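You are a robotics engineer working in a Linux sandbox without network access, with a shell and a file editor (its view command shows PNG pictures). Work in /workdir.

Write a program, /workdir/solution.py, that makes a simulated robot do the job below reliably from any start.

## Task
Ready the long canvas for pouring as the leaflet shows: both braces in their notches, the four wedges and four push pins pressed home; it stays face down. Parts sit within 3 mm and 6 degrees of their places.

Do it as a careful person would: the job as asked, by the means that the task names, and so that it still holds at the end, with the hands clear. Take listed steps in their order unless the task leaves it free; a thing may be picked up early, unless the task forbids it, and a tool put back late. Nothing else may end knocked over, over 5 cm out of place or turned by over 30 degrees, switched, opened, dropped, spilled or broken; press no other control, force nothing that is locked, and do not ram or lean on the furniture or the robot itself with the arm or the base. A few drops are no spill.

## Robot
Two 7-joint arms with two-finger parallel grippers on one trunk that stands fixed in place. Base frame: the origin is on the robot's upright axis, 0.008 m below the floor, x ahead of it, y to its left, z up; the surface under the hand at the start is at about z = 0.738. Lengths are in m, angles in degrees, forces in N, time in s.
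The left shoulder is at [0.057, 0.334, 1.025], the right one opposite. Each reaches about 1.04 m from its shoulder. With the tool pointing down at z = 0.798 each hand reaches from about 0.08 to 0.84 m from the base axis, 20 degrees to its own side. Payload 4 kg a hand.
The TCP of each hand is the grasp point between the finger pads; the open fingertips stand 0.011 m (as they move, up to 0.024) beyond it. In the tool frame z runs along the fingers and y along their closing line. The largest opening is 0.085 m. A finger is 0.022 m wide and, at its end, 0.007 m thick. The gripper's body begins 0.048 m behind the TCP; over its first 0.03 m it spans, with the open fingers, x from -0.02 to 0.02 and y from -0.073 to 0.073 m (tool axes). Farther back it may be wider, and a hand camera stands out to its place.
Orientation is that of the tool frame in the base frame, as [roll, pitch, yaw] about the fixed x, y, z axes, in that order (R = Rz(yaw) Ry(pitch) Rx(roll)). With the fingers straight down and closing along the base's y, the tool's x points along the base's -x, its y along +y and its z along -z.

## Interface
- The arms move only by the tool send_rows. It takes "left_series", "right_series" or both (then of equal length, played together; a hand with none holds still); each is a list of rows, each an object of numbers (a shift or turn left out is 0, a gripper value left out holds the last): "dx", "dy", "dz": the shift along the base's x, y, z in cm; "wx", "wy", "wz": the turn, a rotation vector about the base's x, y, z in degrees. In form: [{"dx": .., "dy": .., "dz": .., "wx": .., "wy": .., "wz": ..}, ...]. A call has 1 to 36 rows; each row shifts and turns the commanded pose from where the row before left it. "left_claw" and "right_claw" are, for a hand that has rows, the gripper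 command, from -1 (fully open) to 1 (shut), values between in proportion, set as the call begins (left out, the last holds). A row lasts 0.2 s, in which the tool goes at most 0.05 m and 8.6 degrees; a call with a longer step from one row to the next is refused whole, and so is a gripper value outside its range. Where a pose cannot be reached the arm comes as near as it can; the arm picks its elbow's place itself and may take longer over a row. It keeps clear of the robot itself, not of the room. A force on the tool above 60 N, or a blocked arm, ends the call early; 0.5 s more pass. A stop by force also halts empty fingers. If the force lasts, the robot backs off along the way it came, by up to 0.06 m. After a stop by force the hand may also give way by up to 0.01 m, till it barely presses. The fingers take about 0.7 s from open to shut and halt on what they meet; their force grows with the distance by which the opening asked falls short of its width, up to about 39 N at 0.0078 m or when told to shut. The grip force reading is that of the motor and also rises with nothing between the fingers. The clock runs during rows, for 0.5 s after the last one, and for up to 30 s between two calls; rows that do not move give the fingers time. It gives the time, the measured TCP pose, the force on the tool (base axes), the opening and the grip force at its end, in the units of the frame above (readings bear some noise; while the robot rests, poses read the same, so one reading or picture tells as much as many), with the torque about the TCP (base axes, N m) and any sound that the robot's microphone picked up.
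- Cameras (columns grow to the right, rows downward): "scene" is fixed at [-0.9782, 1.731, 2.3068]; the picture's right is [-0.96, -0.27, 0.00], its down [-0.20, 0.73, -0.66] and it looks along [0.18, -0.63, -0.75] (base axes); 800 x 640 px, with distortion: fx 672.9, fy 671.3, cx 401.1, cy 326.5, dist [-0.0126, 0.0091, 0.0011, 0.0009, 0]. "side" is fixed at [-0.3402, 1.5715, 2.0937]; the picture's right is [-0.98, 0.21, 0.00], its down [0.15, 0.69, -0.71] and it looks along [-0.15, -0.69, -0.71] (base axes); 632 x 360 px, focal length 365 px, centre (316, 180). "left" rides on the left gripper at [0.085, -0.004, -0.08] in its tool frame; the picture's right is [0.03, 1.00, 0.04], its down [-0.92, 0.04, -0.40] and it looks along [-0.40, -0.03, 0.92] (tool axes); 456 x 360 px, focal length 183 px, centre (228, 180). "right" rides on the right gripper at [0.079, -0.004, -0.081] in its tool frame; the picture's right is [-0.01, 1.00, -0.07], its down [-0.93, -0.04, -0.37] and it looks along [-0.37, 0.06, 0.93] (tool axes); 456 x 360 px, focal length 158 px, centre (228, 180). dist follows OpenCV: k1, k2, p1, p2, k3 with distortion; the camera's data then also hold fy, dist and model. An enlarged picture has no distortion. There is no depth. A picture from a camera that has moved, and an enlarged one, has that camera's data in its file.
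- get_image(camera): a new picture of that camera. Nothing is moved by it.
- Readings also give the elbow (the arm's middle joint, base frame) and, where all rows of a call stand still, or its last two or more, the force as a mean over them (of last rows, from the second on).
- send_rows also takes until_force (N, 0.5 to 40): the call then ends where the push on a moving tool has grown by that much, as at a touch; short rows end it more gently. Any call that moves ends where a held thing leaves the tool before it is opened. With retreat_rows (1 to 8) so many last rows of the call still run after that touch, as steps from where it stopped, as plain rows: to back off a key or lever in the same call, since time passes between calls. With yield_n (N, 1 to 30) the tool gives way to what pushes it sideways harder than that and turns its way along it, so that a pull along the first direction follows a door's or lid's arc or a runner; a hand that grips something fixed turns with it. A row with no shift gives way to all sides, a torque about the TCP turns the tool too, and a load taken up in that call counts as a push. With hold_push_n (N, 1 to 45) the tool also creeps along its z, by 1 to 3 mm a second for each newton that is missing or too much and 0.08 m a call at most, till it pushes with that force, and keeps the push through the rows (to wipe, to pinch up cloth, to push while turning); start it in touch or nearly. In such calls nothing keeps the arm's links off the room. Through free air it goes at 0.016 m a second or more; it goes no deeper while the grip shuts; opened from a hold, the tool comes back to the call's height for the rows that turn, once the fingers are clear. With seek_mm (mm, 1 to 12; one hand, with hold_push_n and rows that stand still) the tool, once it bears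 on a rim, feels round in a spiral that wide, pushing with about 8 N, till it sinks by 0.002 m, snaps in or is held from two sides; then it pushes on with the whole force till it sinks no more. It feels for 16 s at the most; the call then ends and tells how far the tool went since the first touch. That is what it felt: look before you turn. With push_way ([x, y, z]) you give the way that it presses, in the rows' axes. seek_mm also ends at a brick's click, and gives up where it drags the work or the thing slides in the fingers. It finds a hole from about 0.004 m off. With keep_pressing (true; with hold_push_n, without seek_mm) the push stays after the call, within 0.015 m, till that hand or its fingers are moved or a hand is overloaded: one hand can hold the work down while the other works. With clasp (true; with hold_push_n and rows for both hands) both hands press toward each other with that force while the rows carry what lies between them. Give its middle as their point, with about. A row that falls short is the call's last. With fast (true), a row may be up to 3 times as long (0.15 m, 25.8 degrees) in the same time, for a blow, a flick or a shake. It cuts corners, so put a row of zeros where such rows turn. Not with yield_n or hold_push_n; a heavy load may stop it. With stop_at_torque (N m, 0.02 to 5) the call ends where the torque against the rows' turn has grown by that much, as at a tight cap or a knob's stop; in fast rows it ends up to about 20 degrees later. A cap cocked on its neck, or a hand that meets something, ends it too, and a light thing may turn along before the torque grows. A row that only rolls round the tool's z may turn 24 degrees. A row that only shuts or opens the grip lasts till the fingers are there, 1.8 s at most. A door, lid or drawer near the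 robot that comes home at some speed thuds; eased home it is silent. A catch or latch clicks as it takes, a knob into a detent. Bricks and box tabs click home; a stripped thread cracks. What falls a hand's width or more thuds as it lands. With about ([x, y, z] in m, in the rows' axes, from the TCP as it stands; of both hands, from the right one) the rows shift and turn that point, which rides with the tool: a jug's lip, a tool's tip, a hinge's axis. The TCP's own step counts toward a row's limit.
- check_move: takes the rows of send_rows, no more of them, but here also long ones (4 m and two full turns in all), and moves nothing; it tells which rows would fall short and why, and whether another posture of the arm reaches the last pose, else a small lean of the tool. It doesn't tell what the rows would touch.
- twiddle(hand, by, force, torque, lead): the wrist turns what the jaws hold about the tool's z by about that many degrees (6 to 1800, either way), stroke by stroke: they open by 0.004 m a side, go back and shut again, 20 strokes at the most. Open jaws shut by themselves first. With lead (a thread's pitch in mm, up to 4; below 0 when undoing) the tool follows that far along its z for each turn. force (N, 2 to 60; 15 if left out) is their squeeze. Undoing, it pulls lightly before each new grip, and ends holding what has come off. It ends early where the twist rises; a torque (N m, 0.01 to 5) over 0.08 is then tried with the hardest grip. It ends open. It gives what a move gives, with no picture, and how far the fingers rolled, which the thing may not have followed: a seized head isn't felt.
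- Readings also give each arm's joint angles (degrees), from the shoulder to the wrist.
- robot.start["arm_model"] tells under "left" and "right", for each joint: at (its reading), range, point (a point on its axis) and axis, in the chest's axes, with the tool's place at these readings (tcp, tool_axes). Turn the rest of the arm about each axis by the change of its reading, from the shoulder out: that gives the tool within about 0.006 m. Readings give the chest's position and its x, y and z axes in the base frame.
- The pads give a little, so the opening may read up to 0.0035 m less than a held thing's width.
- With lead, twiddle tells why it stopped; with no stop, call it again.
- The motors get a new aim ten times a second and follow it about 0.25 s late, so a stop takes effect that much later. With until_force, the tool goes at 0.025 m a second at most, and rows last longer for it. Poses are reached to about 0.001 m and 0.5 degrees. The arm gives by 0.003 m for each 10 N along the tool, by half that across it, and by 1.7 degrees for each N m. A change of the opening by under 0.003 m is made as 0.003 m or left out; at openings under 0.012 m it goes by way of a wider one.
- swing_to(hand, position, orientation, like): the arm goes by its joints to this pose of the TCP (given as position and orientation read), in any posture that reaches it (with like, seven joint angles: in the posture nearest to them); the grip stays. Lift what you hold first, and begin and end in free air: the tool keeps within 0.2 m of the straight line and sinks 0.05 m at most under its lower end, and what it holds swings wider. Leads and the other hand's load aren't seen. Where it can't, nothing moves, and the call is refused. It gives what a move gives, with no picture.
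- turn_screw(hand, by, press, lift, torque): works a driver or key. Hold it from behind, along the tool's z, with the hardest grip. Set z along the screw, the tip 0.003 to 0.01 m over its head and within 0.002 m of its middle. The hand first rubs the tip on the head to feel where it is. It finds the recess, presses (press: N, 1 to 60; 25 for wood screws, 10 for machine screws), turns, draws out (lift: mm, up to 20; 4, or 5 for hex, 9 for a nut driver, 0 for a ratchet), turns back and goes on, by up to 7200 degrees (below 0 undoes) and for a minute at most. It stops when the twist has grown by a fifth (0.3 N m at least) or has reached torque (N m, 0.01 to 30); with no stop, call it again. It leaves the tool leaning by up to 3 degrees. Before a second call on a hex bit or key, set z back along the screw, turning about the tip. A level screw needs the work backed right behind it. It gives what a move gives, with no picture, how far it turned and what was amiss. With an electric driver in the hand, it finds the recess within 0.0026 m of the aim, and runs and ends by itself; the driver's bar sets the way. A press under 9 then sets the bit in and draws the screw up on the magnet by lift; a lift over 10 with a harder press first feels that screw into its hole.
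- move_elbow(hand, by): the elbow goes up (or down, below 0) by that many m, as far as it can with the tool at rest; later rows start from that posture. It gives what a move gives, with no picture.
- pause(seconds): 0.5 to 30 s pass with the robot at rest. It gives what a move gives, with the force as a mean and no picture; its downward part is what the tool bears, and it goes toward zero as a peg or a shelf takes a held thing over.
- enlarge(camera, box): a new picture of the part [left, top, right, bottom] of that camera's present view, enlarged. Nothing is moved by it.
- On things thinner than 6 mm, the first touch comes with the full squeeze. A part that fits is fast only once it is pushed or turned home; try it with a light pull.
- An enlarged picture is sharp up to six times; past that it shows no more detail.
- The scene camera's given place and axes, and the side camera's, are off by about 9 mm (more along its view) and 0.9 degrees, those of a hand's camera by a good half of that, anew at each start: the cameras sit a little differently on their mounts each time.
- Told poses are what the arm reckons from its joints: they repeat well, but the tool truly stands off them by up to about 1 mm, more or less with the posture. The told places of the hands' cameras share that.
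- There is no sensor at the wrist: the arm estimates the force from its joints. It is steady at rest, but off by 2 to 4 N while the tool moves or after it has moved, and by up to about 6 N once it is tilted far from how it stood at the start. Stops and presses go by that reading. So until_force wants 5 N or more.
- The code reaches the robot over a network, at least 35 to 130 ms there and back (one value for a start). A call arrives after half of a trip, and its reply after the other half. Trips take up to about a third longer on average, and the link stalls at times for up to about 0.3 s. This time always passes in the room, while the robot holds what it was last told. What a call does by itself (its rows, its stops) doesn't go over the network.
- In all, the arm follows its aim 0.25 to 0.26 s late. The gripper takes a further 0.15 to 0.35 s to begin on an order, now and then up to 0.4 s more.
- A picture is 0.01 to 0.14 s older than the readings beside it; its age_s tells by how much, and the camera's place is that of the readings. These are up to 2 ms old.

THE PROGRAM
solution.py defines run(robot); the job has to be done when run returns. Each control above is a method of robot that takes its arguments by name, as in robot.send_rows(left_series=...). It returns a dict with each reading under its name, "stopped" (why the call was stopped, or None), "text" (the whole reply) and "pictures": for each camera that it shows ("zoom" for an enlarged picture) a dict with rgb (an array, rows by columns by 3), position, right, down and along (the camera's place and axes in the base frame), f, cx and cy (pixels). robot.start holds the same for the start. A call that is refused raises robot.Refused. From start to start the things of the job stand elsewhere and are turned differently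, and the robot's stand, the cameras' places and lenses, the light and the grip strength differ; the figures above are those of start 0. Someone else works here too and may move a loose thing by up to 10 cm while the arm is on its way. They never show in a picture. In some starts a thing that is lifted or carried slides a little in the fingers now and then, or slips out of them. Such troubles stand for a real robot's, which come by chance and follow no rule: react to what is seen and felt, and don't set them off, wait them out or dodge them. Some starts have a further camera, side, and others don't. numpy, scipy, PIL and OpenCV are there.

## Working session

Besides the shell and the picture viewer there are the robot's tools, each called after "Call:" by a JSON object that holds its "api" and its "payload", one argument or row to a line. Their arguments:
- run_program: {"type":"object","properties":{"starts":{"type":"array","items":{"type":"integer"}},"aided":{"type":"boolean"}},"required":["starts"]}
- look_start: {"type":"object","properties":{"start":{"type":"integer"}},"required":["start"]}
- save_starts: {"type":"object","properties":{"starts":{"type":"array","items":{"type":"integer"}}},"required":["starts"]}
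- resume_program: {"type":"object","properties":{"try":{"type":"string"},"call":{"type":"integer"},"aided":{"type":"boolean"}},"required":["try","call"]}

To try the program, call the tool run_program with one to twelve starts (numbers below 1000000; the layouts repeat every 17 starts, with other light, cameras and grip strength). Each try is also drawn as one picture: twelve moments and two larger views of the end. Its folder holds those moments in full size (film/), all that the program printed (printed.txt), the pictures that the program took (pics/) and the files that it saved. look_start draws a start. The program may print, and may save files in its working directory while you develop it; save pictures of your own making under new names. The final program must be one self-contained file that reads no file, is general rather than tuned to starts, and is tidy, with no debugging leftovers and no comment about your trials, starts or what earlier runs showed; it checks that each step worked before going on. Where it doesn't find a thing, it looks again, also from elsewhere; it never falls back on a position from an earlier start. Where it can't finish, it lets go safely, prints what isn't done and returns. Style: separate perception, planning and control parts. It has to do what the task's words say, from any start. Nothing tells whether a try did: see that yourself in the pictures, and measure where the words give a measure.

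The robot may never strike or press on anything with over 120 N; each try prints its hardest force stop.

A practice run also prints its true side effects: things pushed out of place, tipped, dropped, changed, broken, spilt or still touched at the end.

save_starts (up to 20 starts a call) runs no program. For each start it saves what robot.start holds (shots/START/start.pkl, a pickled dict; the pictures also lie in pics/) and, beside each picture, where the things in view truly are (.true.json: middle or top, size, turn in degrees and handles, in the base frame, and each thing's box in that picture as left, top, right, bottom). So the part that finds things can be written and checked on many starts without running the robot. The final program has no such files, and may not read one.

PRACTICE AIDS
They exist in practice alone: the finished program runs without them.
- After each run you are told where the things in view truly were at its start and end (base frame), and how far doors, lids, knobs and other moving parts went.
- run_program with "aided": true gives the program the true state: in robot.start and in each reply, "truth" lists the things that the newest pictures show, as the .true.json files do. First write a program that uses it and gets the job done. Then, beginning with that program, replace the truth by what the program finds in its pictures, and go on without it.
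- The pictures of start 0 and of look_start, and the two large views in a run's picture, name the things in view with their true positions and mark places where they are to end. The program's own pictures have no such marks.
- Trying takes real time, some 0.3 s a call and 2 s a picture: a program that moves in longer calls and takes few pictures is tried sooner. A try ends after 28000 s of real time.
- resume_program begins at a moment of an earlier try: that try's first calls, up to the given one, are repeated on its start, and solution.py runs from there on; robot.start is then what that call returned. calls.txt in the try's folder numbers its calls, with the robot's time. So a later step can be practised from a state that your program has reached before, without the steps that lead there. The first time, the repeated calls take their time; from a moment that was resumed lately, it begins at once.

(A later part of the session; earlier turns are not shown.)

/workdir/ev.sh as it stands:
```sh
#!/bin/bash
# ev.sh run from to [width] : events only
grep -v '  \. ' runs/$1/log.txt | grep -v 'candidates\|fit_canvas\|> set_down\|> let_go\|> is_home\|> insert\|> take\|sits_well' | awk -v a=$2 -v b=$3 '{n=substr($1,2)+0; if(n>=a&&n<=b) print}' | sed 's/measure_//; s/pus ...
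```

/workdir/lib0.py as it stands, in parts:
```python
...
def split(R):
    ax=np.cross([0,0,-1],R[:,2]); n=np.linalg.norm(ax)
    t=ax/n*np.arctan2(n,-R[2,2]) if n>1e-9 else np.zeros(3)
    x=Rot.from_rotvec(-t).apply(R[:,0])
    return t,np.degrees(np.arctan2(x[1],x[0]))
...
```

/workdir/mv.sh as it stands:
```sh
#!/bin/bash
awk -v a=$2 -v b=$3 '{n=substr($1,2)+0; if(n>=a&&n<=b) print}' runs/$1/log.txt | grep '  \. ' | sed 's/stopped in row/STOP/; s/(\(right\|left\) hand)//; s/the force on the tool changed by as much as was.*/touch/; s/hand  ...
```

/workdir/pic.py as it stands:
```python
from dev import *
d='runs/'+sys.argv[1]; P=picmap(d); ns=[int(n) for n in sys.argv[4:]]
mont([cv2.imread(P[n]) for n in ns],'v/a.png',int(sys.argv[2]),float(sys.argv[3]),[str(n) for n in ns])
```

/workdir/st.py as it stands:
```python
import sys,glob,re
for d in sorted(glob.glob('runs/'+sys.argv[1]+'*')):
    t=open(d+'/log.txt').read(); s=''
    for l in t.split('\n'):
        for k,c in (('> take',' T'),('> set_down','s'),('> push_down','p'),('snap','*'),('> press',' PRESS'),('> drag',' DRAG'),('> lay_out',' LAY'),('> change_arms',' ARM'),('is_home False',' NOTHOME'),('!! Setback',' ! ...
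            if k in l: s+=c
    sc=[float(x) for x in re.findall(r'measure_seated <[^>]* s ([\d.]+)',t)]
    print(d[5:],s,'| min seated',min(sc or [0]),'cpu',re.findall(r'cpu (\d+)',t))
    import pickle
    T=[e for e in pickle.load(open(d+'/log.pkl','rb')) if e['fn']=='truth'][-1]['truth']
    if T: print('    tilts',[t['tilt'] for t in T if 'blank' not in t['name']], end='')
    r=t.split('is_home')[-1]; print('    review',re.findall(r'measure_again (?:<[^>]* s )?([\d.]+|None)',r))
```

Call:
{"api": "run_program", "payload": {
  "starts": [306,308,309,310,311,313,314,315,317,319,322]
}}

```text
start 306: the program ran to its end; ended at 646 s after 411 calls; force stops 0; side effects: none; picture: runs/020_start306/film.png
truly, at the start (base frame, m): canvas brace middle [0.346, -0.165, 0.761], turned -177.0 degrees; canvas brace middle [0.608, -0.64, 0.745], turned -74.0 degrees; canvas wedge middle [0.376, 0.137, 0.773], turned 98.0 degrees; giant push pin middle [0.474, -0.557, 0.775], turned -82.0 degrees; canvas wedge middle [0.429, 0.144, 0.773], turned 98.0 degrees; giant push pin middle [0.527, -0.549, 0.775], turned -82.0 degrees; canvas wedge middle [0.483, 0.152, 0.773], turned -84.0 degrees; giant push pin middle [0.581, -0.541, 0.775], turned -82.0 degrees; canvas wedge middle [0.537, 0.16, 0.773], turned 100.0 degrees; giant push pin middle [0.635, -0.534, 0.775], turned 151.0 degrees; long blank canvas middle [0.513, -0.197, 0.768], turned -82.0 degrees; canvas work board middle [0.493, -0.2, 0.753], turned -82.0 degrees; canvas leaflet middle [0.784, -0.14, 0.865], turned -78.0 degrees
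truly, at the end (base frame, m): canvas brace middle [0.504, -0.131, 0.775], turned 98.0 degrees; canvas brace middle [0.522, -0.263, 0.775], turned -82.0 degrees; canvas wedge middle [0.44, -0.275, 0.783], turned 98.0 degrees; giant push pin middle [0.411, -0.032, 0.789], turned -22.0 degrees; canvas wedge middle [0.421, -0.142, 0.783], turned 98.0 degrees; giant push pin middle [0.461, -0.383, 0.789], turned -51.0 degrees; canvas wedge middle [0.605, -0.252, 0.783], turned -82.0 degrees; giant push pin middle [0.565, -0.01, 0.789], turned -19.0 degrees; canvas wedge middle [0.586, -0.119, 0.783], turned 98.0 degrees; giant push pin middle [0.615, -0.362, 0.789], turned -179.0 degrees; long blank canvas middle [0.513, -0.197, 0.768], turned -82.0 degrees; canvas work board middle [0.493, -0.2, 0.753], turned -82.0 degrees; canvas leaflet middle [0.784, -0.14, 0.865], turned -78.0 degrees
411 The canvas is ready for pouring.

start 308: the program ran to its end; ended at 818 s after 511 calls; force stops 0; side effects: none; picture: runs/020_start308/film.png
truly, at the start (base frame, m): canvas brace middle [0.494, 0.227, 0.762], turned -94.0 degrees; canvas brace middle [0.371, -0.438, 0.762], turned 7.0 degrees; canvas wedge middle [0.393, 0.151, 0.774], turned 92.0 degrees; giant push pin middle [0.428, -0.545, 0.775], turned -87.0 degrees; canvas wedge middle [0.447, 0.153, 0.774], turned 93.0 degrees; giant push pin middle [0.482, -0.543, 0.775], turned -87.0 degrees; canvas wedge middle [0.501, 0.156, 0.774], turned 93.0 degrees; giant push pin middle [0.536, -0.54, 0.775], turned -87.0 degrees; canvas wedge middle [0.555, 0.159, 0.774], turned 94.0 degrees; giant push pin middle [0.59, -0.537, 0.775], turned 179.0 degrees; long blank canvas middle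 [0.499, -0.193, 0.768], turned -87.0 degrees; canvas work board middle [0.479, -0.194, 0.754], turned -87.0 degrees
truly, at the end (base frame, m): canvas brace middle [0.494, -0.127, 0.775], turned -87.0 degrees; canvas brace middle [0.502, -0.26, 0.775], turned 93.0 degrees; canvas wedge middle [0.419, -0.264, 0.783], turned 93.0 degrees; giant push pin middle [0.431, -0.374, 0.789], turned -57.0 degrees; canvas wedge middle [0.412, -0.131, 0.783], turned -87.0 degrees; giant push pin middle [0.411, -0.021, 0.789], turned -27.0 degrees; canvas wedge middle [0.584, -0.255, 0.783], turned 93.0 degrees; giant push pin middle [0.585, -0.365, 0.789], turned -57.0 degrees; canvas wedge middle [0.577, -0.122, 0.783], turned 93.0 degrees; giant push pin middle [0.566, -0.012, 0.79], turned -113.0 degrees; long blank canvas middle [0.498, -0.193, 0.768], turned -87.0 degrees; canvas work board middle [0.479, -0.194, 0.754], turned -87.0 degrees; canvas leaflet middle [0.782, -0.167, 0.861], turned -90.0 degrees
112 Setback: the right arm stopped in row 15 (right hand): the held thing left the tool; the c
223 Setback: the right arm stopped in row 7 (right hand): the held thing left the tool; the co
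269 Setback: the right arm stopped in row 11 (right hand): the held thing left the tool; the c
511 The canvas is ready for pouring.

start 309: the program ran to its end; ended at 685 s after 442 calls; force stops 0; side effects: none; picture: runs/020_start309/film.png
truly, at the start (base frame, m): canvas brace middle [0.449, 0.15, 0.752], turned 124.0 degrees; canvas brace middle [0.396, -0.463, 0.752], turned 62.0 degrees; canvas wedge middle [0.45, 0.248, 0.764], turned 91.0 degrees; giant push pin middle [0.466, -0.438, 0.765], turned -89.0 degrees; canvas wedge middle [0.503, 0.25, 0.764], turned 91.0 degrees; giant push pin middle [0.519, -0.437, 0.765], turned -89.0 degrees; canvas wedge middle [0.556, 0.251, 0.764], turned 91.0 degrees; giant push pin middle [0.572, -0.436, 0.765], turned -89.0 degrees; canvas wedge middle [0.61, 0.252, 0.764], turned 91.0 degrees; giant push pin middle [0.626, -0.434, 0.765], turned -89.0 degrees; long blank canvas middle [0.545, -0.093, 0.758], turned -89.0 degrees; canvas work board middle [0.526, -0.093, 0.744], turned -89.0 degrees
truly, at the end (base frame, m): canvas brace middle [0.547, -0.158, 0.765], turned 91.0 degrees; canvas brace middle [0.543, -0.027, 0.765], turned 92.0 degrees; canvas wedge middle [0.628, -0.156, 0.773], turned 92.0 degrees; giant push pin middle [0.626, -0.265, 0.779], turned -58.0 degrees; canvas wedge middle [0.461, -0.029, 0.773], turned 91.0 degrees; giant push pin middle [0.464, 0.08, 0.78], turned -58.0 degrees; canvas wedge middle [0.624, -0.025, 0.773], turned 92.0 degrees; giant push pin middle [0.473, -0.268, 0.779], turned -89.0 degrees; canvas wedge middle [0.465, -0.16, 0.773], turned 92.0 degrees; giant push pin middle [0.617, 0.084, 0.779], turned -59.0 degrees; long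 blank canvas middle [0.545, -0.092, 0.758], turned -89.0 degrees; canvas work board middle [0.526, -0.093, 0.744], turned -89.0 degrees; canvas leaflet middle [0.828, -0.077, 0.865], turned -88.0 degrees
442 The canvas is ready for pouring.

start 310: the program ran to its end; ended at 988 s after 606 calls; force stops 0; side effects: none; picture: runs/020_start310/film.png
truly, at the start (base frame, m): canvas brace middle [0.736, 0.019, 0.744], turned -27.0 degrees; canvas brace middle [0.607, -0.727, 0.744], turned -179.0 degrees; canvas wedge middle [0.509, 0.012, 0.755], turned 82.0 degrees; giant push pin middle [0.417, -0.645, 0.757], turned -98.0 degrees; canvas wedge middle [0.56, 0.005, 0.755], turned 82.0 degrees; giant push pin middle [0.468, -0.652, 0.757], turned 10.0 degrees; canvas wedge middle [0.611, -0.002, 0.755], turned 82.0 degrees; giant push pin middle [0.519, -0.659, 0.757], turned -98.0 degrees; canvas wedge middle [0.662, -0.01, 0.755], turned 82.0 degrees; giant push pin middle [0.57, -0.666, 0.757], turned 135.0 degrees; long blank canvas middle [0.546, -0.328, 0.75], turned -98.0 degrees; canvas work board middle [0.528, -0.326, 0.736], turned -98.0 degrees; canvas leaflet middle [0.828, -0.341, 0.851], turned -102.0 degrees
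truly, at the end (base frame, m): canvas brace middle [0.555, -0.264, 0.757], turned 82.0 degrees; canvas brace middle [0.537, -0.39, 0.757], turned 82.0 degrees; canvas wedge middle [0.459, -0.379, 0.764], turned 82.0 degrees; giant push pin middle [0.45, -0.483, 0.77], turned -68.0 degrees; canvas wedge middle [0.615, -0.401, 0.764], turned 82.0 degrees; giant push pin middle [0.642, -0.171, 0.77], turned 86.0 degrees; canvas wedge middle [0.477, -0.253, 0.764], turned 82.0 degrees; giant push pin middle [0.496, -0.15, 0.77], turned -34.0 degrees; canvas wedge middle [0.633, -0.275, 0.764], turned -98.0 degrees; giant push pin middle [0.596, -0.504, 0.77], turned 165.0 degrees; long blank canvas middle [0.546, -0.327, 0.75], turned -98.0 degrees; canvas work board middle [0.528, -0.325, 0.736], turned -98.0 degrees; canvas leaflet middle [0.828, -0.341, 0.851], turned -102.0 degrees
109 Setback: the right arm stopped in row 11 (right hand): the held thing left the tool; the c
215 Setback: the right arm stopped in row 7 (right hand): the held thing left the tool; the co
308 Setback: the wedge didn't go in
606 The canvas is ready for pouring.

start 311: the program ran to its end; ended at 817 s after 513 calls; force stops 0; side effects: none; picture: runs/020_start311/film.png
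truly, at the start (base frame, m): canvas brace middle [0.712, 0.072, 0.751], turned 83.0 degrees; canvas brace middle [0.31, -0.529, 0.752], turned -96.0 degrees; canvas wedge middle [0.501, 0.186, 0.763], turned 77.0 degrees; giant push pin middle [0.354, -0.472, 0.765], turned 140.0 degrees; canvas wedge middle [0.552, 0.174, 0.763], turned 77.0 degrees; giant push pin middle [0.405, -0.484, 0.765], turned -175.0 degrees; canvas wedge middle [0.603, 0.163, 0.763], turned 77.0 degrees; giant push pin middle [0.456, -0.495, 0.765], turned -103.0 degrees; canvas wedge middle [0.654, 0.151, 0.763], turned 77.0 degrees; giant push pin middle [0.507, -0.507, 0.765], turned 83.0 degrees; long blank canvas middle [0.511, -0.162, 0.758], turned -103.0 degrees; canvas work board middle [0.492, -0.158, 0.744], turned -103.0 degrees
truly, at the end (base frame, m): canvas brace middle [0.496, -0.226, 0.765], turned 78.0 degrees; canvas brace middle [0.524, -0.1, 0.765], turned -102.0 degrees; canvas wedge middle [0.418, -0.208, 0.772], turned 78.0 degrees; giant push pin middle [0.4, -0.314, 0.779], turned 168.0 degrees; canvas wedge middle [0.445, -0.082, 0.772], turned 78.0 degrees; giant push pin middle [0.546, -0.346, 0.779], turned -176.0 degrees; canvas wedge middle [0.574, -0.243, 0.772], turned 78.0 degrees; giant push pin middle [0.473, 0.02, 0.778], turned -42.0 degrees; canvas wedge middle [0.602, -0.117, 0.772], turned 78.0 degrees; giant push pin middle [0.62, -0.012, 0.779], turned 118.0 degrees; long blank canvas middle [0.51, -0.163, 0.758], turned -102.0 degrees; canvas work board middle [0.492, -0.158, 0.744], turned -103.0 degrees; canvas leaflet middle [0.793, -0.221, 0.866], turned -101.0 degrees
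134 Setback: the brace isn't in its place
513 The canvas is ready for pouring.

start 313: the program ran to its end; ended at 681 s after 436 calls; force stops 0; side effects: none; picture: runs/020_start313/film.png
truly, at the start (base frame, m): canvas brace middle [0.477, 0.129, 0.752], turned -85.0 degrees; canvas brace middle [0.334, -0.567, 0.752], turned 179.0 degrees; canvas wedge middle [0.466, 0.073, 0.763], turned 86.0 degrees; giant push pin middle [0.413, -0.607, 0.765], turned -94.0 degrees; canvas wedge middle [0.518, 0.069, 0.763], turned 86.0 degrees; giant push pin middle [0.465, -0.612, 0.765], turned -25.0 degrees; canvas wedge middle [0.571, 0.065, 0.763], turned 84.0 degrees; giant push pin middle [0.518, -0.616, 0.765], turned -94.0 degrees; canvas wedge middle [0.624, 0.061, 0.763], turned 86.0 degrees; giant push pin middle [0.571, -0.62, 0.765], turned -94.0 degrees; long blank canvas middle [0.525, -0.274, 0.758], turned -94.0 degrees; canvas work board middle [0.506, -0.273, 0.744], turned -94.0 degrees
truly, at the end (base frame, m): canvas brace middle [0.53, -0.208, 0.765], turned -94.0 degrees; canvas brace middle [0.52, -0.338, 0.765], turned -94.0 degrees; canvas wedge middle [0.449, -0.202, 0.773], turned 86.0 degrees; giant push pin middle [0.437, -0.44, 0.779], turned -64.0 degrees; canvas wedge middle [0.439, -0.333, 0.773], turned 86.0 degrees; giant push pin middle [0.613, -0.106, 0.779], turned 36.0 degrees; canvas wedge middle [0.601, -0.344, 0.773], turned 86.0 degrees; giant push pin middle [0.462, -0.095, 0.78], turned -34.0 degrees; canvas wedge middle [0.61, -0.214, 0.773], turned 86.0 degrees; giant push pin middle [0.588, -0.451, 0.779], turned -64.0 degrees; long blank canvas middle [0.525, -0.273, 0.758], turned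 -94.0 degrees; canvas work board middle [0.506, -0.272, 0.744], turned -94.0 degrees; canvas leaflet middle [0.8, -0.297, 0.858], turned -96.0 degrees
436 The canvas is ready for pouring.

start 314: the program ran to its end; ended at 813 s after 492 calls; force stops 0; side effects: none; picture: runs/020_start314/film.png
truly, at the start (base frame, m): canvas brace middle [0.344, 0.098, 0.751], turned 8.0 degrees; canvas brace middle [0.597, -0.59, 0.751], turned 13.0 degrees; canvas wedge middle [0.43, 0.052, 0.763], turned 87.0 degrees; giant push pin middle [0.392, -0.617, 0.765], turned -93.0 degrees; canvas wedge middle [0.482, 0.049, 0.763], turned 87.0 degrees; giant push pin middle [0.444, -0.62, 0.765], turned -93.0 degrees; canvas wedge middle [0.533, 0.047, 0.763], turned 87.0 degrees; giant push pin middle [0.496, -0.622, 0.765], turned -93.0 degrees; canvas wedge middle [0.585, 0.044, 0.763], turned 87.0 degrees; giant push pin middle [0.548, -0.625, 0.765], turned -93.0 degrees; long blank canvas middle [0.496, -0.287, 0.758], turned -93.0 degrees; canvas work board middle [0.477, -0.286, 0.744], turned -93.0 degrees; canvas leaflet middle [0.787, -0.276, 0.866], turned -90.0 degrees
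truly, at the end (base frame, m): canvas brace middle [0.499, -0.223, 0.765], turned -93.0 degrees; canvas brace middle [0.492, -0.351, 0.765], turned 87.0 degrees; canvas wedge middle [0.413, -0.347, 0.772], turned 87.0 degrees; giant push pin middle [0.58, -0.121, 0.778], turned 1.0 degrees; canvas wedge middle [0.579, -0.227, 0.772], turned 87.0 degrees; giant push pin middle [0.412, -0.452, 0.778], turned 48.0 degrees; canvas wedge middle [0.572, -0.355, 0.772], turned -93.0 degrees; giant push pin middle [0.431, -0.113, 0.778], turned -2.0 degrees; canvas wedge middle [0.42, -0.218, 0.772], turned 87.0 degrees; giant push pin middle [0.561, -0.461, 0.778], turned -63.0 degrees; long blank canvas middle [0.496, -0.287, 0.758], turned -93.0 degrees; canvas work board middle [0.477, -0.286, 0.744], turned -93.0 degrees; canvas leaflet middle [0.787, -0.276, 0.866], turned -90.0 degrees
201 Setback: the right arm stopped in row 6 (right hand): the held thing left the tool; the co
308 Setback: the right arm stopped in row 7 (right hand): the held thing left the tool; the co
359 Setback: the right arm stopped in row 6 (right hand): the held thing left the tool; the co
492 The canvas is ready for pouring.

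start 315: the program ran to its end; ended at 646 s after 435 calls; force stops 0; side effects: none; picture: runs/020_start315/film.png
truly, at the start (base frame, m): canvas brace middle [0.672, 0.103, 0.757], turned -97.0 degrees; canvas brace middle [0.508, -0.416, 0.757], turned 56.0 degrees; canvas wedge middle [0.478, 0.179, 0.768], turned 86.0 degrees; giant push pin middle [0.435, -0.489, 0.77], turned -94.0 degrees; canvas wedge middle [0.53, 0.176, 0.768], turned 86.0 degrees; giant push pin middle [0.486, -0.492, 0.77], turned -94.0 degrees; canvas wedge middle [0.581, 0.173, 0.768], turned 84.0 degrees; giant push pin middle [0.538, -0.496, 0.77], turned -13.0 degrees; canvas wedge middle [0.633, 0.169, 0.768], turned 86.0 degrees; giant push pin middle [0.59, -0.499, 0.77], turned -94.0 degrees; long blank canvas middle [0.541, -0.16, 0.763], turned -94.0 degrees; canvas work board middle [0.522, -0.159, 0.749], turned -94.0 degrees
truly, at the end (base frame, m): canvas brace middle [0.544, -0.097, 0.77], turned -94.0 degrees; canvas brace middle [0.536, -0.225, 0.77], turned 86.0 degrees; canvas wedge middle [0.457, -0.22, 0.777], turned 86.0 degrees; giant push pin middle [0.625, 0.004, 0.783], turned -33.0 degrees; canvas wedge middle [0.465, -0.092, 0.777], turned 87.0 degrees; giant push pin middle [0.476, 0.013, 0.783], turned -34.0 degrees; canvas wedge middle [0.615, -0.23, 0.777], turned 86.0 degrees; giant push pin middle [0.455, -0.325, 0.784], turned -14.0 degrees; canvas wedge middle [0.624, -0.102, 0.777], turned 86.0 degrees; giant push pin middle [0.604, -0.335, 0.783], turned -93.0 degrees; long blank canvas middle [0.54, -0.161, 0.763], turned -94.0 degrees; canvas work board middle [0.522, -0.159, 0.749], turned -94.0 degrees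; canvas leaflet middle [0.825, -0.161, 0.864], turned -88.0 degrees; parcel work board middle [0.602, -0.164, 0.622], turned -94.0 degrees
435 The canvas is ready for pouring.

start 317: the program ran to its end; ended at 766 s after 488 calls; force stops 0; side effects: none; picture: runs/020_start317/film.png
truly, at the start (base frame, m): canvas brace middle [0.635, 0.157, 0.762], turned -62.0 degrees; canvas brace middle [0.501, -0.541, 0.762], turned -178.0 degrees; canvas wedge middle [0.44, 0.164, 0.773], turned 101.0 degrees; giant push pin middle [0.574, -0.502, 0.775], turned 85.0 degrees; canvas wedge middle [0.492, 0.174, 0.773], turned 101.0 degrees; giant push pin middle [0.625, -0.492, 0.775], turned -79.0 degrees; canvas wedge middle [0.544, 0.185, 0.773], turned 101.0 degrees; giant push pin middle [0.677, -0.481, 0.775], turned -79.0 degrees; canvas wedge middle [0.595, 0.195, 0.773], turned -80.0 degrees; giant push pin middle [0.728, -0.471, 0.775], turned -79.0 degrees; long blank canvas middle [0.591, -0.152, 0.768], turned -79.0 degrees; canvas work board middle [0.573, -0.156, 0.754], turned -79.0 degrees; canvas leaflet middle [0.861, -0.07, 0.872], turned -73.0 degrees
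truly, at the end (base frame, m): canvas brace middle [0.604, -0.216, 0.775], turned -78.0 degrees; canvas brace middle [0.578, -0.089, 0.775], turned -78.0 degrees; canvas wedge middle [0.525, -0.233, 0.782], turned -78.0 degrees; giant push pin middle [0.483, 0.001, 0.789], turned 143.0 degrees; canvas wedge middle [0.684, -0.2, 0.782], turned 101.0 degrees; giant push pin middle [0.7, -0.306, 0.788], turned -48.0 degrees; canvas wedge middle [0.658, -0.073, 0.782], turned 102.0 degrees; giant push pin middle [0.552, -0.337, 0.788], turned -48.0 degrees; canvas wedge middle [0.499, -0.105, 0.782], turned -79.0 degrees; giant push pin middle [0.631, 0.031, 0.788], turned -19.0 degrees; long blank canvas middle [0.591, -0.153, 0.768], turned -78.0 degrees; canvas work board middle [0.573, -0.156, 0.754], turned -79.0 degrees; canvas leaflet middle [0.861, -0.07, 0.872], turned -73.0 degrees
227 Setback: the right arm stopped in row 6 (right hand): the held thing left the tool; the co
488 The canvas is ready for pouring.

start 319: the program ran to its end; ended at 723 s after 455 calls; force stops 0; side effects: none; picture: runs/020_start319/film.png
truly, at the start (base frame, m): canvas brace middle [0.404, -0.105, 0.762], turned -107.0 degrees; canvas brace middle [0.33, -0.848, 0.757], turned 129.0 degrees; canvas wedge middle [0.421, -0.042, 0.774], turned 74.0 degrees; giant push pin middle [0.244, -0.702, 0.775], turned -94.0 degrees; canvas wedge middle [0.474, -0.055, 0.774], turned 76.0 degrees; giant push pin middle [0.304, -0.736, 0.776], turned -104.0 degrees; canvas wedge middle [0.527, -0.068, 0.774], turned 76.0 degrees; giant push pin middle [0.357, -0.749, 0.776], turned -104.0 degrees; canvas wedge middle [0.58, -0.081, 0.774], turned 76.0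 degrees; giant push pin middle [0.41, -0.763, 0.776], turned -104.0 degrees; long blank canvas middle [0.423, -0.404, 0.769], turned -104.0 degrees; canvas work board middle [0.403, -0.399, 0.754], turned -104.0 degrees; canvas leaflet middle [0.695, -0.467, 0.875], turned -104.0 degrees
truly, at the end (base frame, m): canvas brace middle [0.407, -0.469, 0.776], turned -104.0 degrees; canvas brace middle [0.439, -0.339, 0.776], turned -104.0 degrees; canvas wedge middle [0.52, -0.359, 0.783], turned 76.0 degrees; giant push pin middle [0.541, -0.25, 0.79], turned 8.0 degrees; canvas wedge middle [0.325, -0.449, 0.783], turned -104.0 degrees; giant push pin middle [0.39, -0.212, 0.79], turned -15.0 degrees; canvas wedge middle [0.487, -0.489, 0.783], turned -104.0 degrees; giant push pin middle [0.304, -0.558, 0.79], turned -104.0 degrees; canvas wedge middle [0.358, -0.318, 0.783], turned 76.0 degrees; giant push pin middle [0.456, -0.595, 0.79], turned -104.0 degrees; long blank canvas middle [0.423, -0.404, 0.769], turned -104.0 degrees; canvas work board middle [0.403, -0.399, 0.754], turned -104.0 degrees; canvas leaflet middle [0.695, -0.467, 0.875], turned -104.0 degrees
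455 The canvas is ready for pouring.

start 322: the program ran to its end; ended at 745 s after 504 calls; force stops 0; side effects: none; picture: runs/020_start322/film.png
truly, at the start (base frame, m): canvas brace middle [0.392, 0.017, 0.753], turned 70.0 degrees; canvas brace middle [0.484, -0.513, 0.753], turned -76.0 degrees; canvas wedge middle [0.395, 0.088, 0.765], turned -90.0 degrees; giant push pin middle [0.421, -0.61, 0.766], turned -88.0 degrees; canvas wedge middle [0.45, 0.09, 0.765], turned -90.0 degrees; giant push pin middle [0.475, -0.608, 0.766], turned -88.0 degrees; canvas wedge middle [0.504, 0.091, 0.765], turned -89.0 degrees; giant push pin middle [0.529, -0.606, 0.766], turned -88.0 degrees; canvas wedge middle [0.558, 0.093, 0.765], turned 92.0 degrees; giant push pin middle [0.583, -0.605, 0.766], turned -179.0 degrees; long blank canvas middle [0.497, -0.258, 0.76], turned -88.0 degrees; canvas work board middle [0.477, -0.259, 0.745], turned -88.0 degrees; canvas leaflet middle [0.764, -0.227, 0.866], turned -88.0 degrees
truly, at the end (base frame, m): canvas brace middle [0.498, -0.325, 0.766], turned 92.0 degrees; canvas brace middle [0.494, -0.191, 0.766], turned -88.0 degrees; canvas wedge middle [0.581, -0.322, 0.774], turned 92.0 degrees; giant push pin middle [0.424, -0.438, 0.781], turned -88.0 degrees; canvas wedge middle [0.577, -0.188, 0.774], turned -88.0 degrees; giant push pin middle [0.412, -0.084, 0.78], turned -28.0 degrees; canvas wedge middle [0.411, -0.194, 0.774], turned -88.0 degrees; giant push pin middle [0.579, -0.432, 0.781], turned -58.0 degrees; canvas wedge middle [0.415, -0.328, 0.774], turned -88.0 degrees; giant push pin middle [0.568, -0.078, 0.78], turned -119.0 degrees; long blank canvas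 middle [0.496, -0.258, 0.76], turned -88.0 degrees; canvas work board middle [0.477, -0.259, 0.745], turned -88.0 degrees; canvas leaflet middle [0.764, -0.227, 0.866], turned -88.0 degrees
504 The canvas is ready for pouring.
```

```bash
cd /workdir && python3 st.py 020 | grep -v review; ./ev.sh 020_start311 100 150 | cut -c1-200; ./mv.sh 020_start311 104 122 | cut -c1-150; echo; ./ev.sh 020_start310 205 345 | cut -c1-200
```

```text
020_start306  Tsp Tsp Ts*p Tsp* Tsp* Ts*p Tsp* Tsp* Tsp* Tsp* | min seated 0.69 cpu ['36']
020_start308  Ts ! Tsp Tsp Tsp* Ts ! Tsp* T ! Ts*p LAY Ts Tsp PRESSp* Tsp* Tsp* Tsp* Tsp* | min seated 0.72 cpu ['58']
020_start309  Tsp Tsp Tsp* Tsp* Tsp* ARM Ts*p ARM Tsp* Tsp* Tsp* Tsp* | min seated 0.7 cpu ['39']
020_start310  T ! Tsp Tsp Tsp* T ! Tsssssss !s Tsp* PRESSp Ts*p Tsp* Tsp* Tsp* Tsp* Tsp* | min seated 0.75 cpu ['92']
020_start311  Tsp NOTHOME ! Tsp ARM Tsp Tsp* ARM Tsp* Tsp* Tsp* Tsp* Tsp* Tsp* Tsp* | min seated 0.78 cpu ['44']
020_start313  Tsp Tsp Tsp* Tsp* PRESSp Ts*p Tsp* Tsp* Tsp* Tsp* Tsp* | min seated 0.72 cpu ['36']
020_start314  Tsp Tsp Ts*p T ! Tsp* Tsp* Tsp* Ts ! Tsp* T ! Tsp* Tsp* LAY Ts Tsp* | min seated 0.72 cpu ['76']
020_start315  Tsp Tsp Tsp* PRESSp Tsp* Tsp* Tsp* Tsp* Tsp* Tsp* Tsp* | min seated 0.75 cpu ['36']
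020_start317  Tsp Tsp Tsp* Tsp* T ! Tsp* ARM Tsp* PRESSp ARM Tsp* Tsp* Tsp* Tsp* | min seated 0.73 cpu ['40']
020_start319  Tsp Tsp Tsp* PRESSp Tsp* PRESSp Ts*p Tsp* Tsp* Tsp* Tsp* Tsp* | min seated 0.67 cpu ['36']
020_start322  Tsp Tsp Tsp* PRESSp Tsp* PRESSp Tsp* PRESSp Ts*p PRESSp Tsp* Tsp* Tsp* Tsp* | min seated 0.75 cpu ['36']
[101] loose <brace [ 0.3102 -0.5284 0.7525] yaw 174.5 tilt 0.3 s 0.90>
[101] plan (0 -0.0667 0 0) <right cost 0.4 grip [0.0041 0. 0.0132] lean 10 w 0.0226/0.0406>)
[103] again <brace [ 0.3104 -0.5285 0.7525] yaw 174.5 tilt 0.6 s 0.90>
[109] held <brace [ 0.4479 -0.2143 0.8193] yaw -12.7 tilt 0.0 s 0.83>
[112] > push_down
[134] seated None
[134] < is_home False
[134] !! Setback: the brace isn't in its place
[140] loose <brace [ 0.4943 -0.2244 0.7654] yaw 167.4 tilt 1.5 s 0.89>
[140] plan (0 0.0667 0 0) <right cost 0.7 grip [-0.015 0. 0.0117] lean 0 w 0.0226/0.0406>)
[142] again <brace [ 0.4949 -0.2243 0.7661] yaw 167.7 tilt 1.3 s 0.88>
[148] held <brace [ 0.4749 -0.0881 0.8205] yaw -12.4 tilt 0.2 s 0.78>
[150] > push_down
[104] . 170.2 r [0.3138 -0.5289 0.795] [-179.5 9.5 -5.5] F [-1.1 1.7 1.5] w 0.0408 q [102 -50 118 122 56 58 -26] 
[105] . 173.0 r [0.3142 -0.5289 0.773] [-179.5 9.5 -5.4] F [0.0 0.1 1.8] w 0.0408 q [104 -53 121 123 60 56 -28] 
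[106] . 175.4 r [0.3142 -0.5289 0.773] [-179.5 9.5 -5.4] F [0.0 0.1 2.0] w 0.0228 q [104 -53 121 123 60 56 -28] 
[107] . 178.2 r [0.3143 -0.5285 0.8417] [-179.5 9.5 -5.5] F [-3.1 0.9 -1.1] w 0.0228 q [ 99 -45 112 120 49 63 -20] 
[108] . 182.0 r [0.4518 -0.2152 0.8398] [180.0 10.0 -12.7] F [-2.3 0.7 -0.3] w 0.0228 q [155 -49 120 103 40 63 -62] 
[110] . 184.9 r [0.4995 -0.2262 0.807] [180.0 10.0 -12.7] F [-1.5 1.7 1.1] w 0.0228 q [157 -56 124 95 43 64 -59] 
[111] . 186.1 r [0.4998 -0.2258 0.8073] [-180.0 10.0 -12.2] F [-1.7 0.4 0.0] w 0.0228 q [157 -56 123 95 43 65 -58] 
[112] . 189.0 r [0.4996 -0.2254 0.7908] [-180.0 9.9 -12.3] F [-1.6 1.4 1.5] w 0.0228 q [157 -57 124 96 45 63 -59] STOP 11 : touch
[113] . 189.8 r [0.4994 -0.2254 0.7906] [-180.0 9.8 -12.3] F [-0.3 1.7 4.9] w 0.0228 q [157 -57 124 96 45 63 -60] 
[114] . 190.5 r [0.4994 -0.2254 0.7906] [-180.0 9.9 -12.2] F [-3.3 0.9 9.6] w 0.0228 q [157 -57 124 96 45 63 -59] 
[115] . 191.3 r [0.4994 -0.2253 0.7905] [-180.0 9.9 -12.3] F [-2.9 1.7 12.2] w 0.0228 q [157 -57 124 96 45 63 -59] 
[116] . 192.1 r [0.4993 -0.2253 0.7906] [-180.0 9.9 -12.3] F [-2.0 2.2 0.4] w 0.0228 q [157 -57 124 96 45 63 -60] 
[117] . 194.3 r [0.4994 -0.2253 0.7906] [-180.0 9.9 -12.3] F [-1.5 2.4 -0.3] w 0.0403 q [157 -57 124 96 45 63 -60] 
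[118] . 195.9 r [0.4991 -0.2254 0.8102] [-180.0 9.9 -12.3] F [-2.0 1.7 -3.3] w 0.0403 q [156 -56 123 95 43 65 -59] 
[119] . 197.7 r [0.4992 -0.2254 0.8378] [-180.0 9.9 -12.3] F [-1.7 0.6 -1.1] w 0.0403 q [156 -53 121 94 41 68 -58] 
[120] . 199.7 r [0.3401 -0.3199 0.8768] [-179.9 -1.0 3.8] F [0.4 2.0 -0.7] w 0.0031 q [121 -32 100 133 44 49 -47] 
[122] . 202.6 r [0.4255 -0.0256 0.8715] [180.0 -5.7 40.7] F [-1.7 -0.9 1.5] w 0.0031 q [176 -53 105 103 60 66 -49] 

[209] plan (0.0832 0.0667 0.0146 90) <right cost 0.7 grip [-0.0041 0. 0.0143] lean 10 w 0.0058/0.0198>)
[211] again <wedge [ 0.6612 -0.0104 0.7541] yaw 81.4 tilt 0.1 s 0.75>
[215] !! Setback: the right arm stopped in row 7 (right hand): the held thing left the tool; the commanded pose is now the measured one
[221] loose <wedge [0.6265 0.0199 0.7368] yaw 37.4 tilt 0.9 s 0.16>
[225] loose <wedge [ 0.6249 -0.199 0.7515] yaw 81.8 tilt 175.8 s 0.42>
[225] fallen <wedge [ 0.6227 -0.1978 0.7632] yaw 8.1 tilt 87.6 s 0.45>
[229] loose <wedge [ 0.6094 -0.2986 0.7513] yaw 88.4 tilt 177.9 s 0.44>
[233] fallen <wedge [ 0.6093 -0.2974 0.754 ] yaw 28.6 tilt 91.1 s 0.44>
[237] loose <wedge [ 0.7922 -0.1273 0.7254] yaw 52.5 tilt 91.8 s 0.20>
[261] loose <wedge [ 0.66 -0.0223 0.757 ] yaw 73.6 tilt 1.6 s 0.56>
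[261] fallen <wedge [ 0.6612 -0.0185 0.7626] yaw -94.0 tilt 86.9 s 0.76>
[261] plan (0.0832 0.0667 0.0146 90) <right cost 4.3 grip [0.0118 0. 0.0131] lean 30 w 0.0058/0.0198>)
[263] again <wedge [ 0.6608 -0.0195 0.7614] yaw -77.9 tilt 86.9 s 0.58>
[270] held <wedge [ 0.6334 -0.2745 0.8191] yaw 81.6 tilt 0.3 s 0.67>
[278] held <wedge [ 0.6325 -0.2756 0.8191] yaw 81.9 tilt 0.1 s 0.67>
[284] held <wedge [ 0.6334 -0.2756 0.82 ] yaw 82.4 tilt 0.4 s 0.67>
[290] held <wedge [ 0.633 -0.2758 0.8193] yaw 81.9 tilt 0.1 s 0.67>
[295] held <wedge [ 0.6334 -0.2758 0.8198] yaw 81.9 tilt 0.2 s 0.67>
[300] held <wedge [ 0.6336 -0.2754 0.8199] yaw 82.2 tilt 0.1 s 0.67>
[305] held <wedge [ 0.633 -0.2762 0.8169] yaw 82.2 tilt 0.2 s 0.67>
[308] !! Setback: the wedge didn't go in
[311] held <wedge [ 0.6608 -0.0195 0.8157] yaw 87.9 tilt 86.6 s 0.66>
[332] loose <wedge [0.645 0.0126 0.737 ] yaw -8.8 tilt 0.2 s 0.22>
[336] loose <wedge [ 0.652 -0.2781 0.7492] yaw 83.0 tilt 1.4 s 0.33>
[340] loose <wedge [ 0.6095 -0.2969 0.7609] yaw 81.2 tilt 177.0 s 0.48>
[344] fallen <wedge [ 0.6108 -0.2977 0.7529] yaw 132.1 tilt 87.7 s 0.45>
```

```bash
cd /workdir && grep -n "fit_canvas" runs/020_start311/log.txt | cut -c1-200 | sed -n 8,14p; ls runs/020_start311/pics | grep png | awk -F_ '$1>=128 && $1<=143' | tr '\n' ' '; python3 pic.py 020_start311 3 1 109 132 134 138 140 142
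```

```text
18:[29] fit_canvas (<canvas [ 0.5103 -0.1618  0.7726] -12.62 0.9624 []> [ 0.0013 -0.002  -0.0124] [0.0002 0.0001 0.0001 0.     0.0002 0.0001 0.0002 0.0001 0.0001 0.     0.0002 0.0001 0.0001 0.0001 0.0
20:[31] fit_canvas (<canvas [ 0.5103 -0.1618  0.7727] -12.61 0.9624 []> [ 0.0014 -0.002  -0.0125] [0.0002 0.0001 0.0001 0.0001 0.0002 0.0001 0.0002 0.0001 0.0001 0.     0.0001 0.     0.0001 0.0001 0.0
22:[33] fit_canvas (<canvas [ 0.5103 -0.1618  0.7727] -12.61 0.9622 []> [ 0.0013 -0.002  -0.0124] [0.0002 0.0001 0.0001 0.0001 0.0002 0.0001 0.0002 0.0001 0.0001 0.     0.0002 0.     0.0001 0.0001 0.0
27:[41] fit_canvas (<canvas [ 0.5101 -0.1619  0.7727] -12.57 0.9620 []> [ 0.0013 -0.002  -0.0124] [0.0002 0.0001 0.0002 0.0002])
103:[130] fit_canvas (<canvas [ 0.5102 -0.1616  0.7727] -12.55 0.9621 []> [ 0.0013 -0.002  -0.0124] [0.0001 0.0001 0.0001 0.0001])
142:[165] fit_canvas (<canvas [ 0.5101 -0.1621  0.7727] -12.60 0.9616 []> [ 0.0013 -0.002  -0.0124] [0.0002 0.0003 0.0002 0.0002])
151:[170] fit_canvas (<canvas [ 0.5101 -0.1621  0.7727] -12.60 0.9616 []> [0. 0. 0.] [])
130_zoom.png 
```

View /workdir/v/a.png

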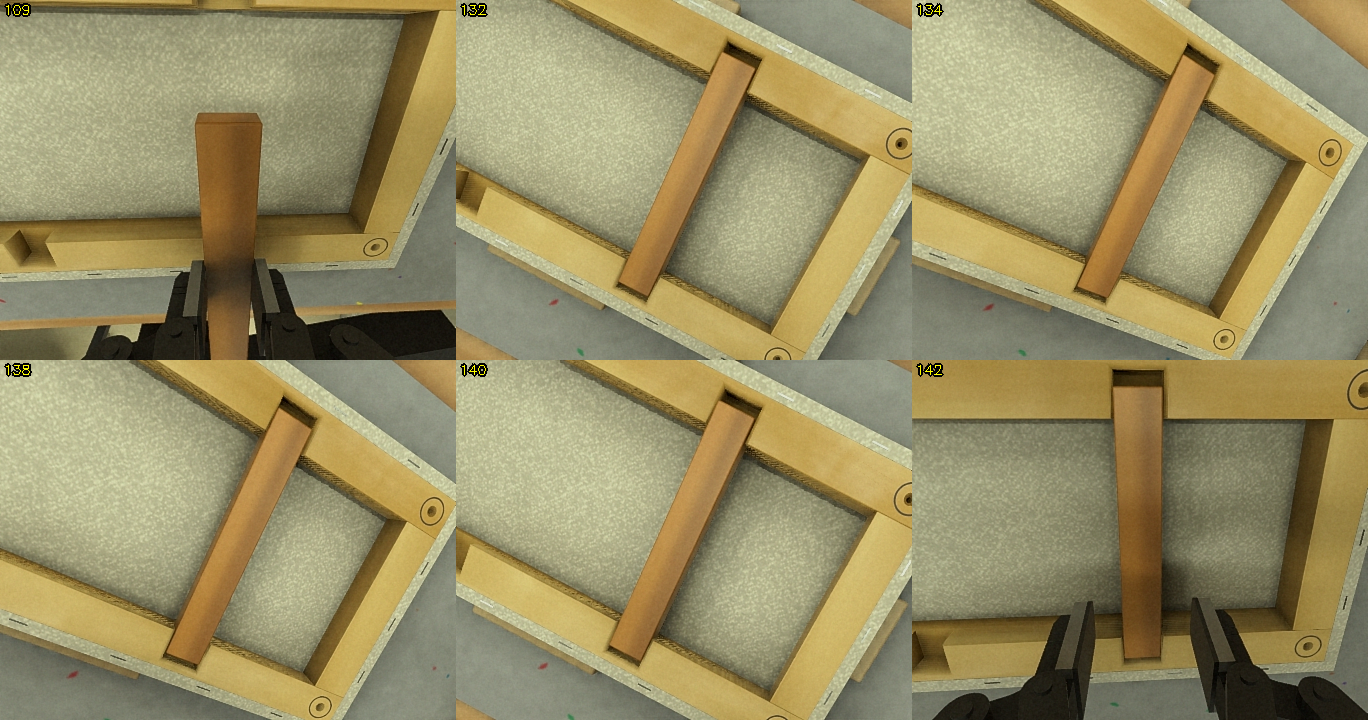

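```bash
cd /workdir && cat src/*.py > solution.py && python3 - <<'E'
import ast,re,collections
s=open('solution.py').read(); t=ast.parse(s)
words=collections.Counter(re.findall(r'\w+',s))
defs=[n.name for n in ast.walk(t) if isinstance(n,(ast.FunctionDef,ast.ClassDef))]
defs+=[x.id for n in t.body if isinstance(n,ast.Assign) for tg in n.targets for x in ast.walk(tg) if isinstance(x,ast.Name)]
defs+=[a.asname or a.name for n in t.body if isinstance(n,(ast.Import,ast.ImportFrom)) for a in n.names]
print('unused',[d for d in defs if words[d]<2])
for f in ast.walk(t):
    if isinstance(f,ast.FunctionDef):
        st={x.id for x in ast.walk(f) if isinstance(x,ast.Name) and isinstance(x.ctx,ast.Store)}|{a.arg for a in f.args.args}
        ld={x.id for x in ast.walk(f) if isinstance(x,ast.Name) and isinstance(x.ctx,ast.Load)}
        u=st-ld-{'_','self'}
        if u: print(f.name,u)
at={x.attr for x in ast.walk(t) if isinstance(x,ast.Attribute) and isinstance(x.ctx,ast.Store)}-{x.attr for x in ast.walk(t) if isinstance(x,ast.Attribute) and isinstance(x.ctx,ast.Load)}
print('attrs',at)
print('blank runs',[s[:m.start()].count('\n') for m in re.finditer(r'\n{4,}',s)])
L=s.split('\n')
print('tight',[i for i,l in enumerate(L) if re.match(r'(def |class |@|# ====|# ----)',l) and i>2 and not (L[i-1].startswith(('@','#')) or (L[i-1]=='' and L[i-2]==''))])
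print(len(L), max(map(len,L)))
E
grep -nEi "truth|open\(|pickle|debug|trial|start [0-9]|TODO" solution.py; python3 -c "import solution"; cp solution.py final_021.py
```

```text
unused []
attrs set()
blank runs []
tight [15]
1727 115
```

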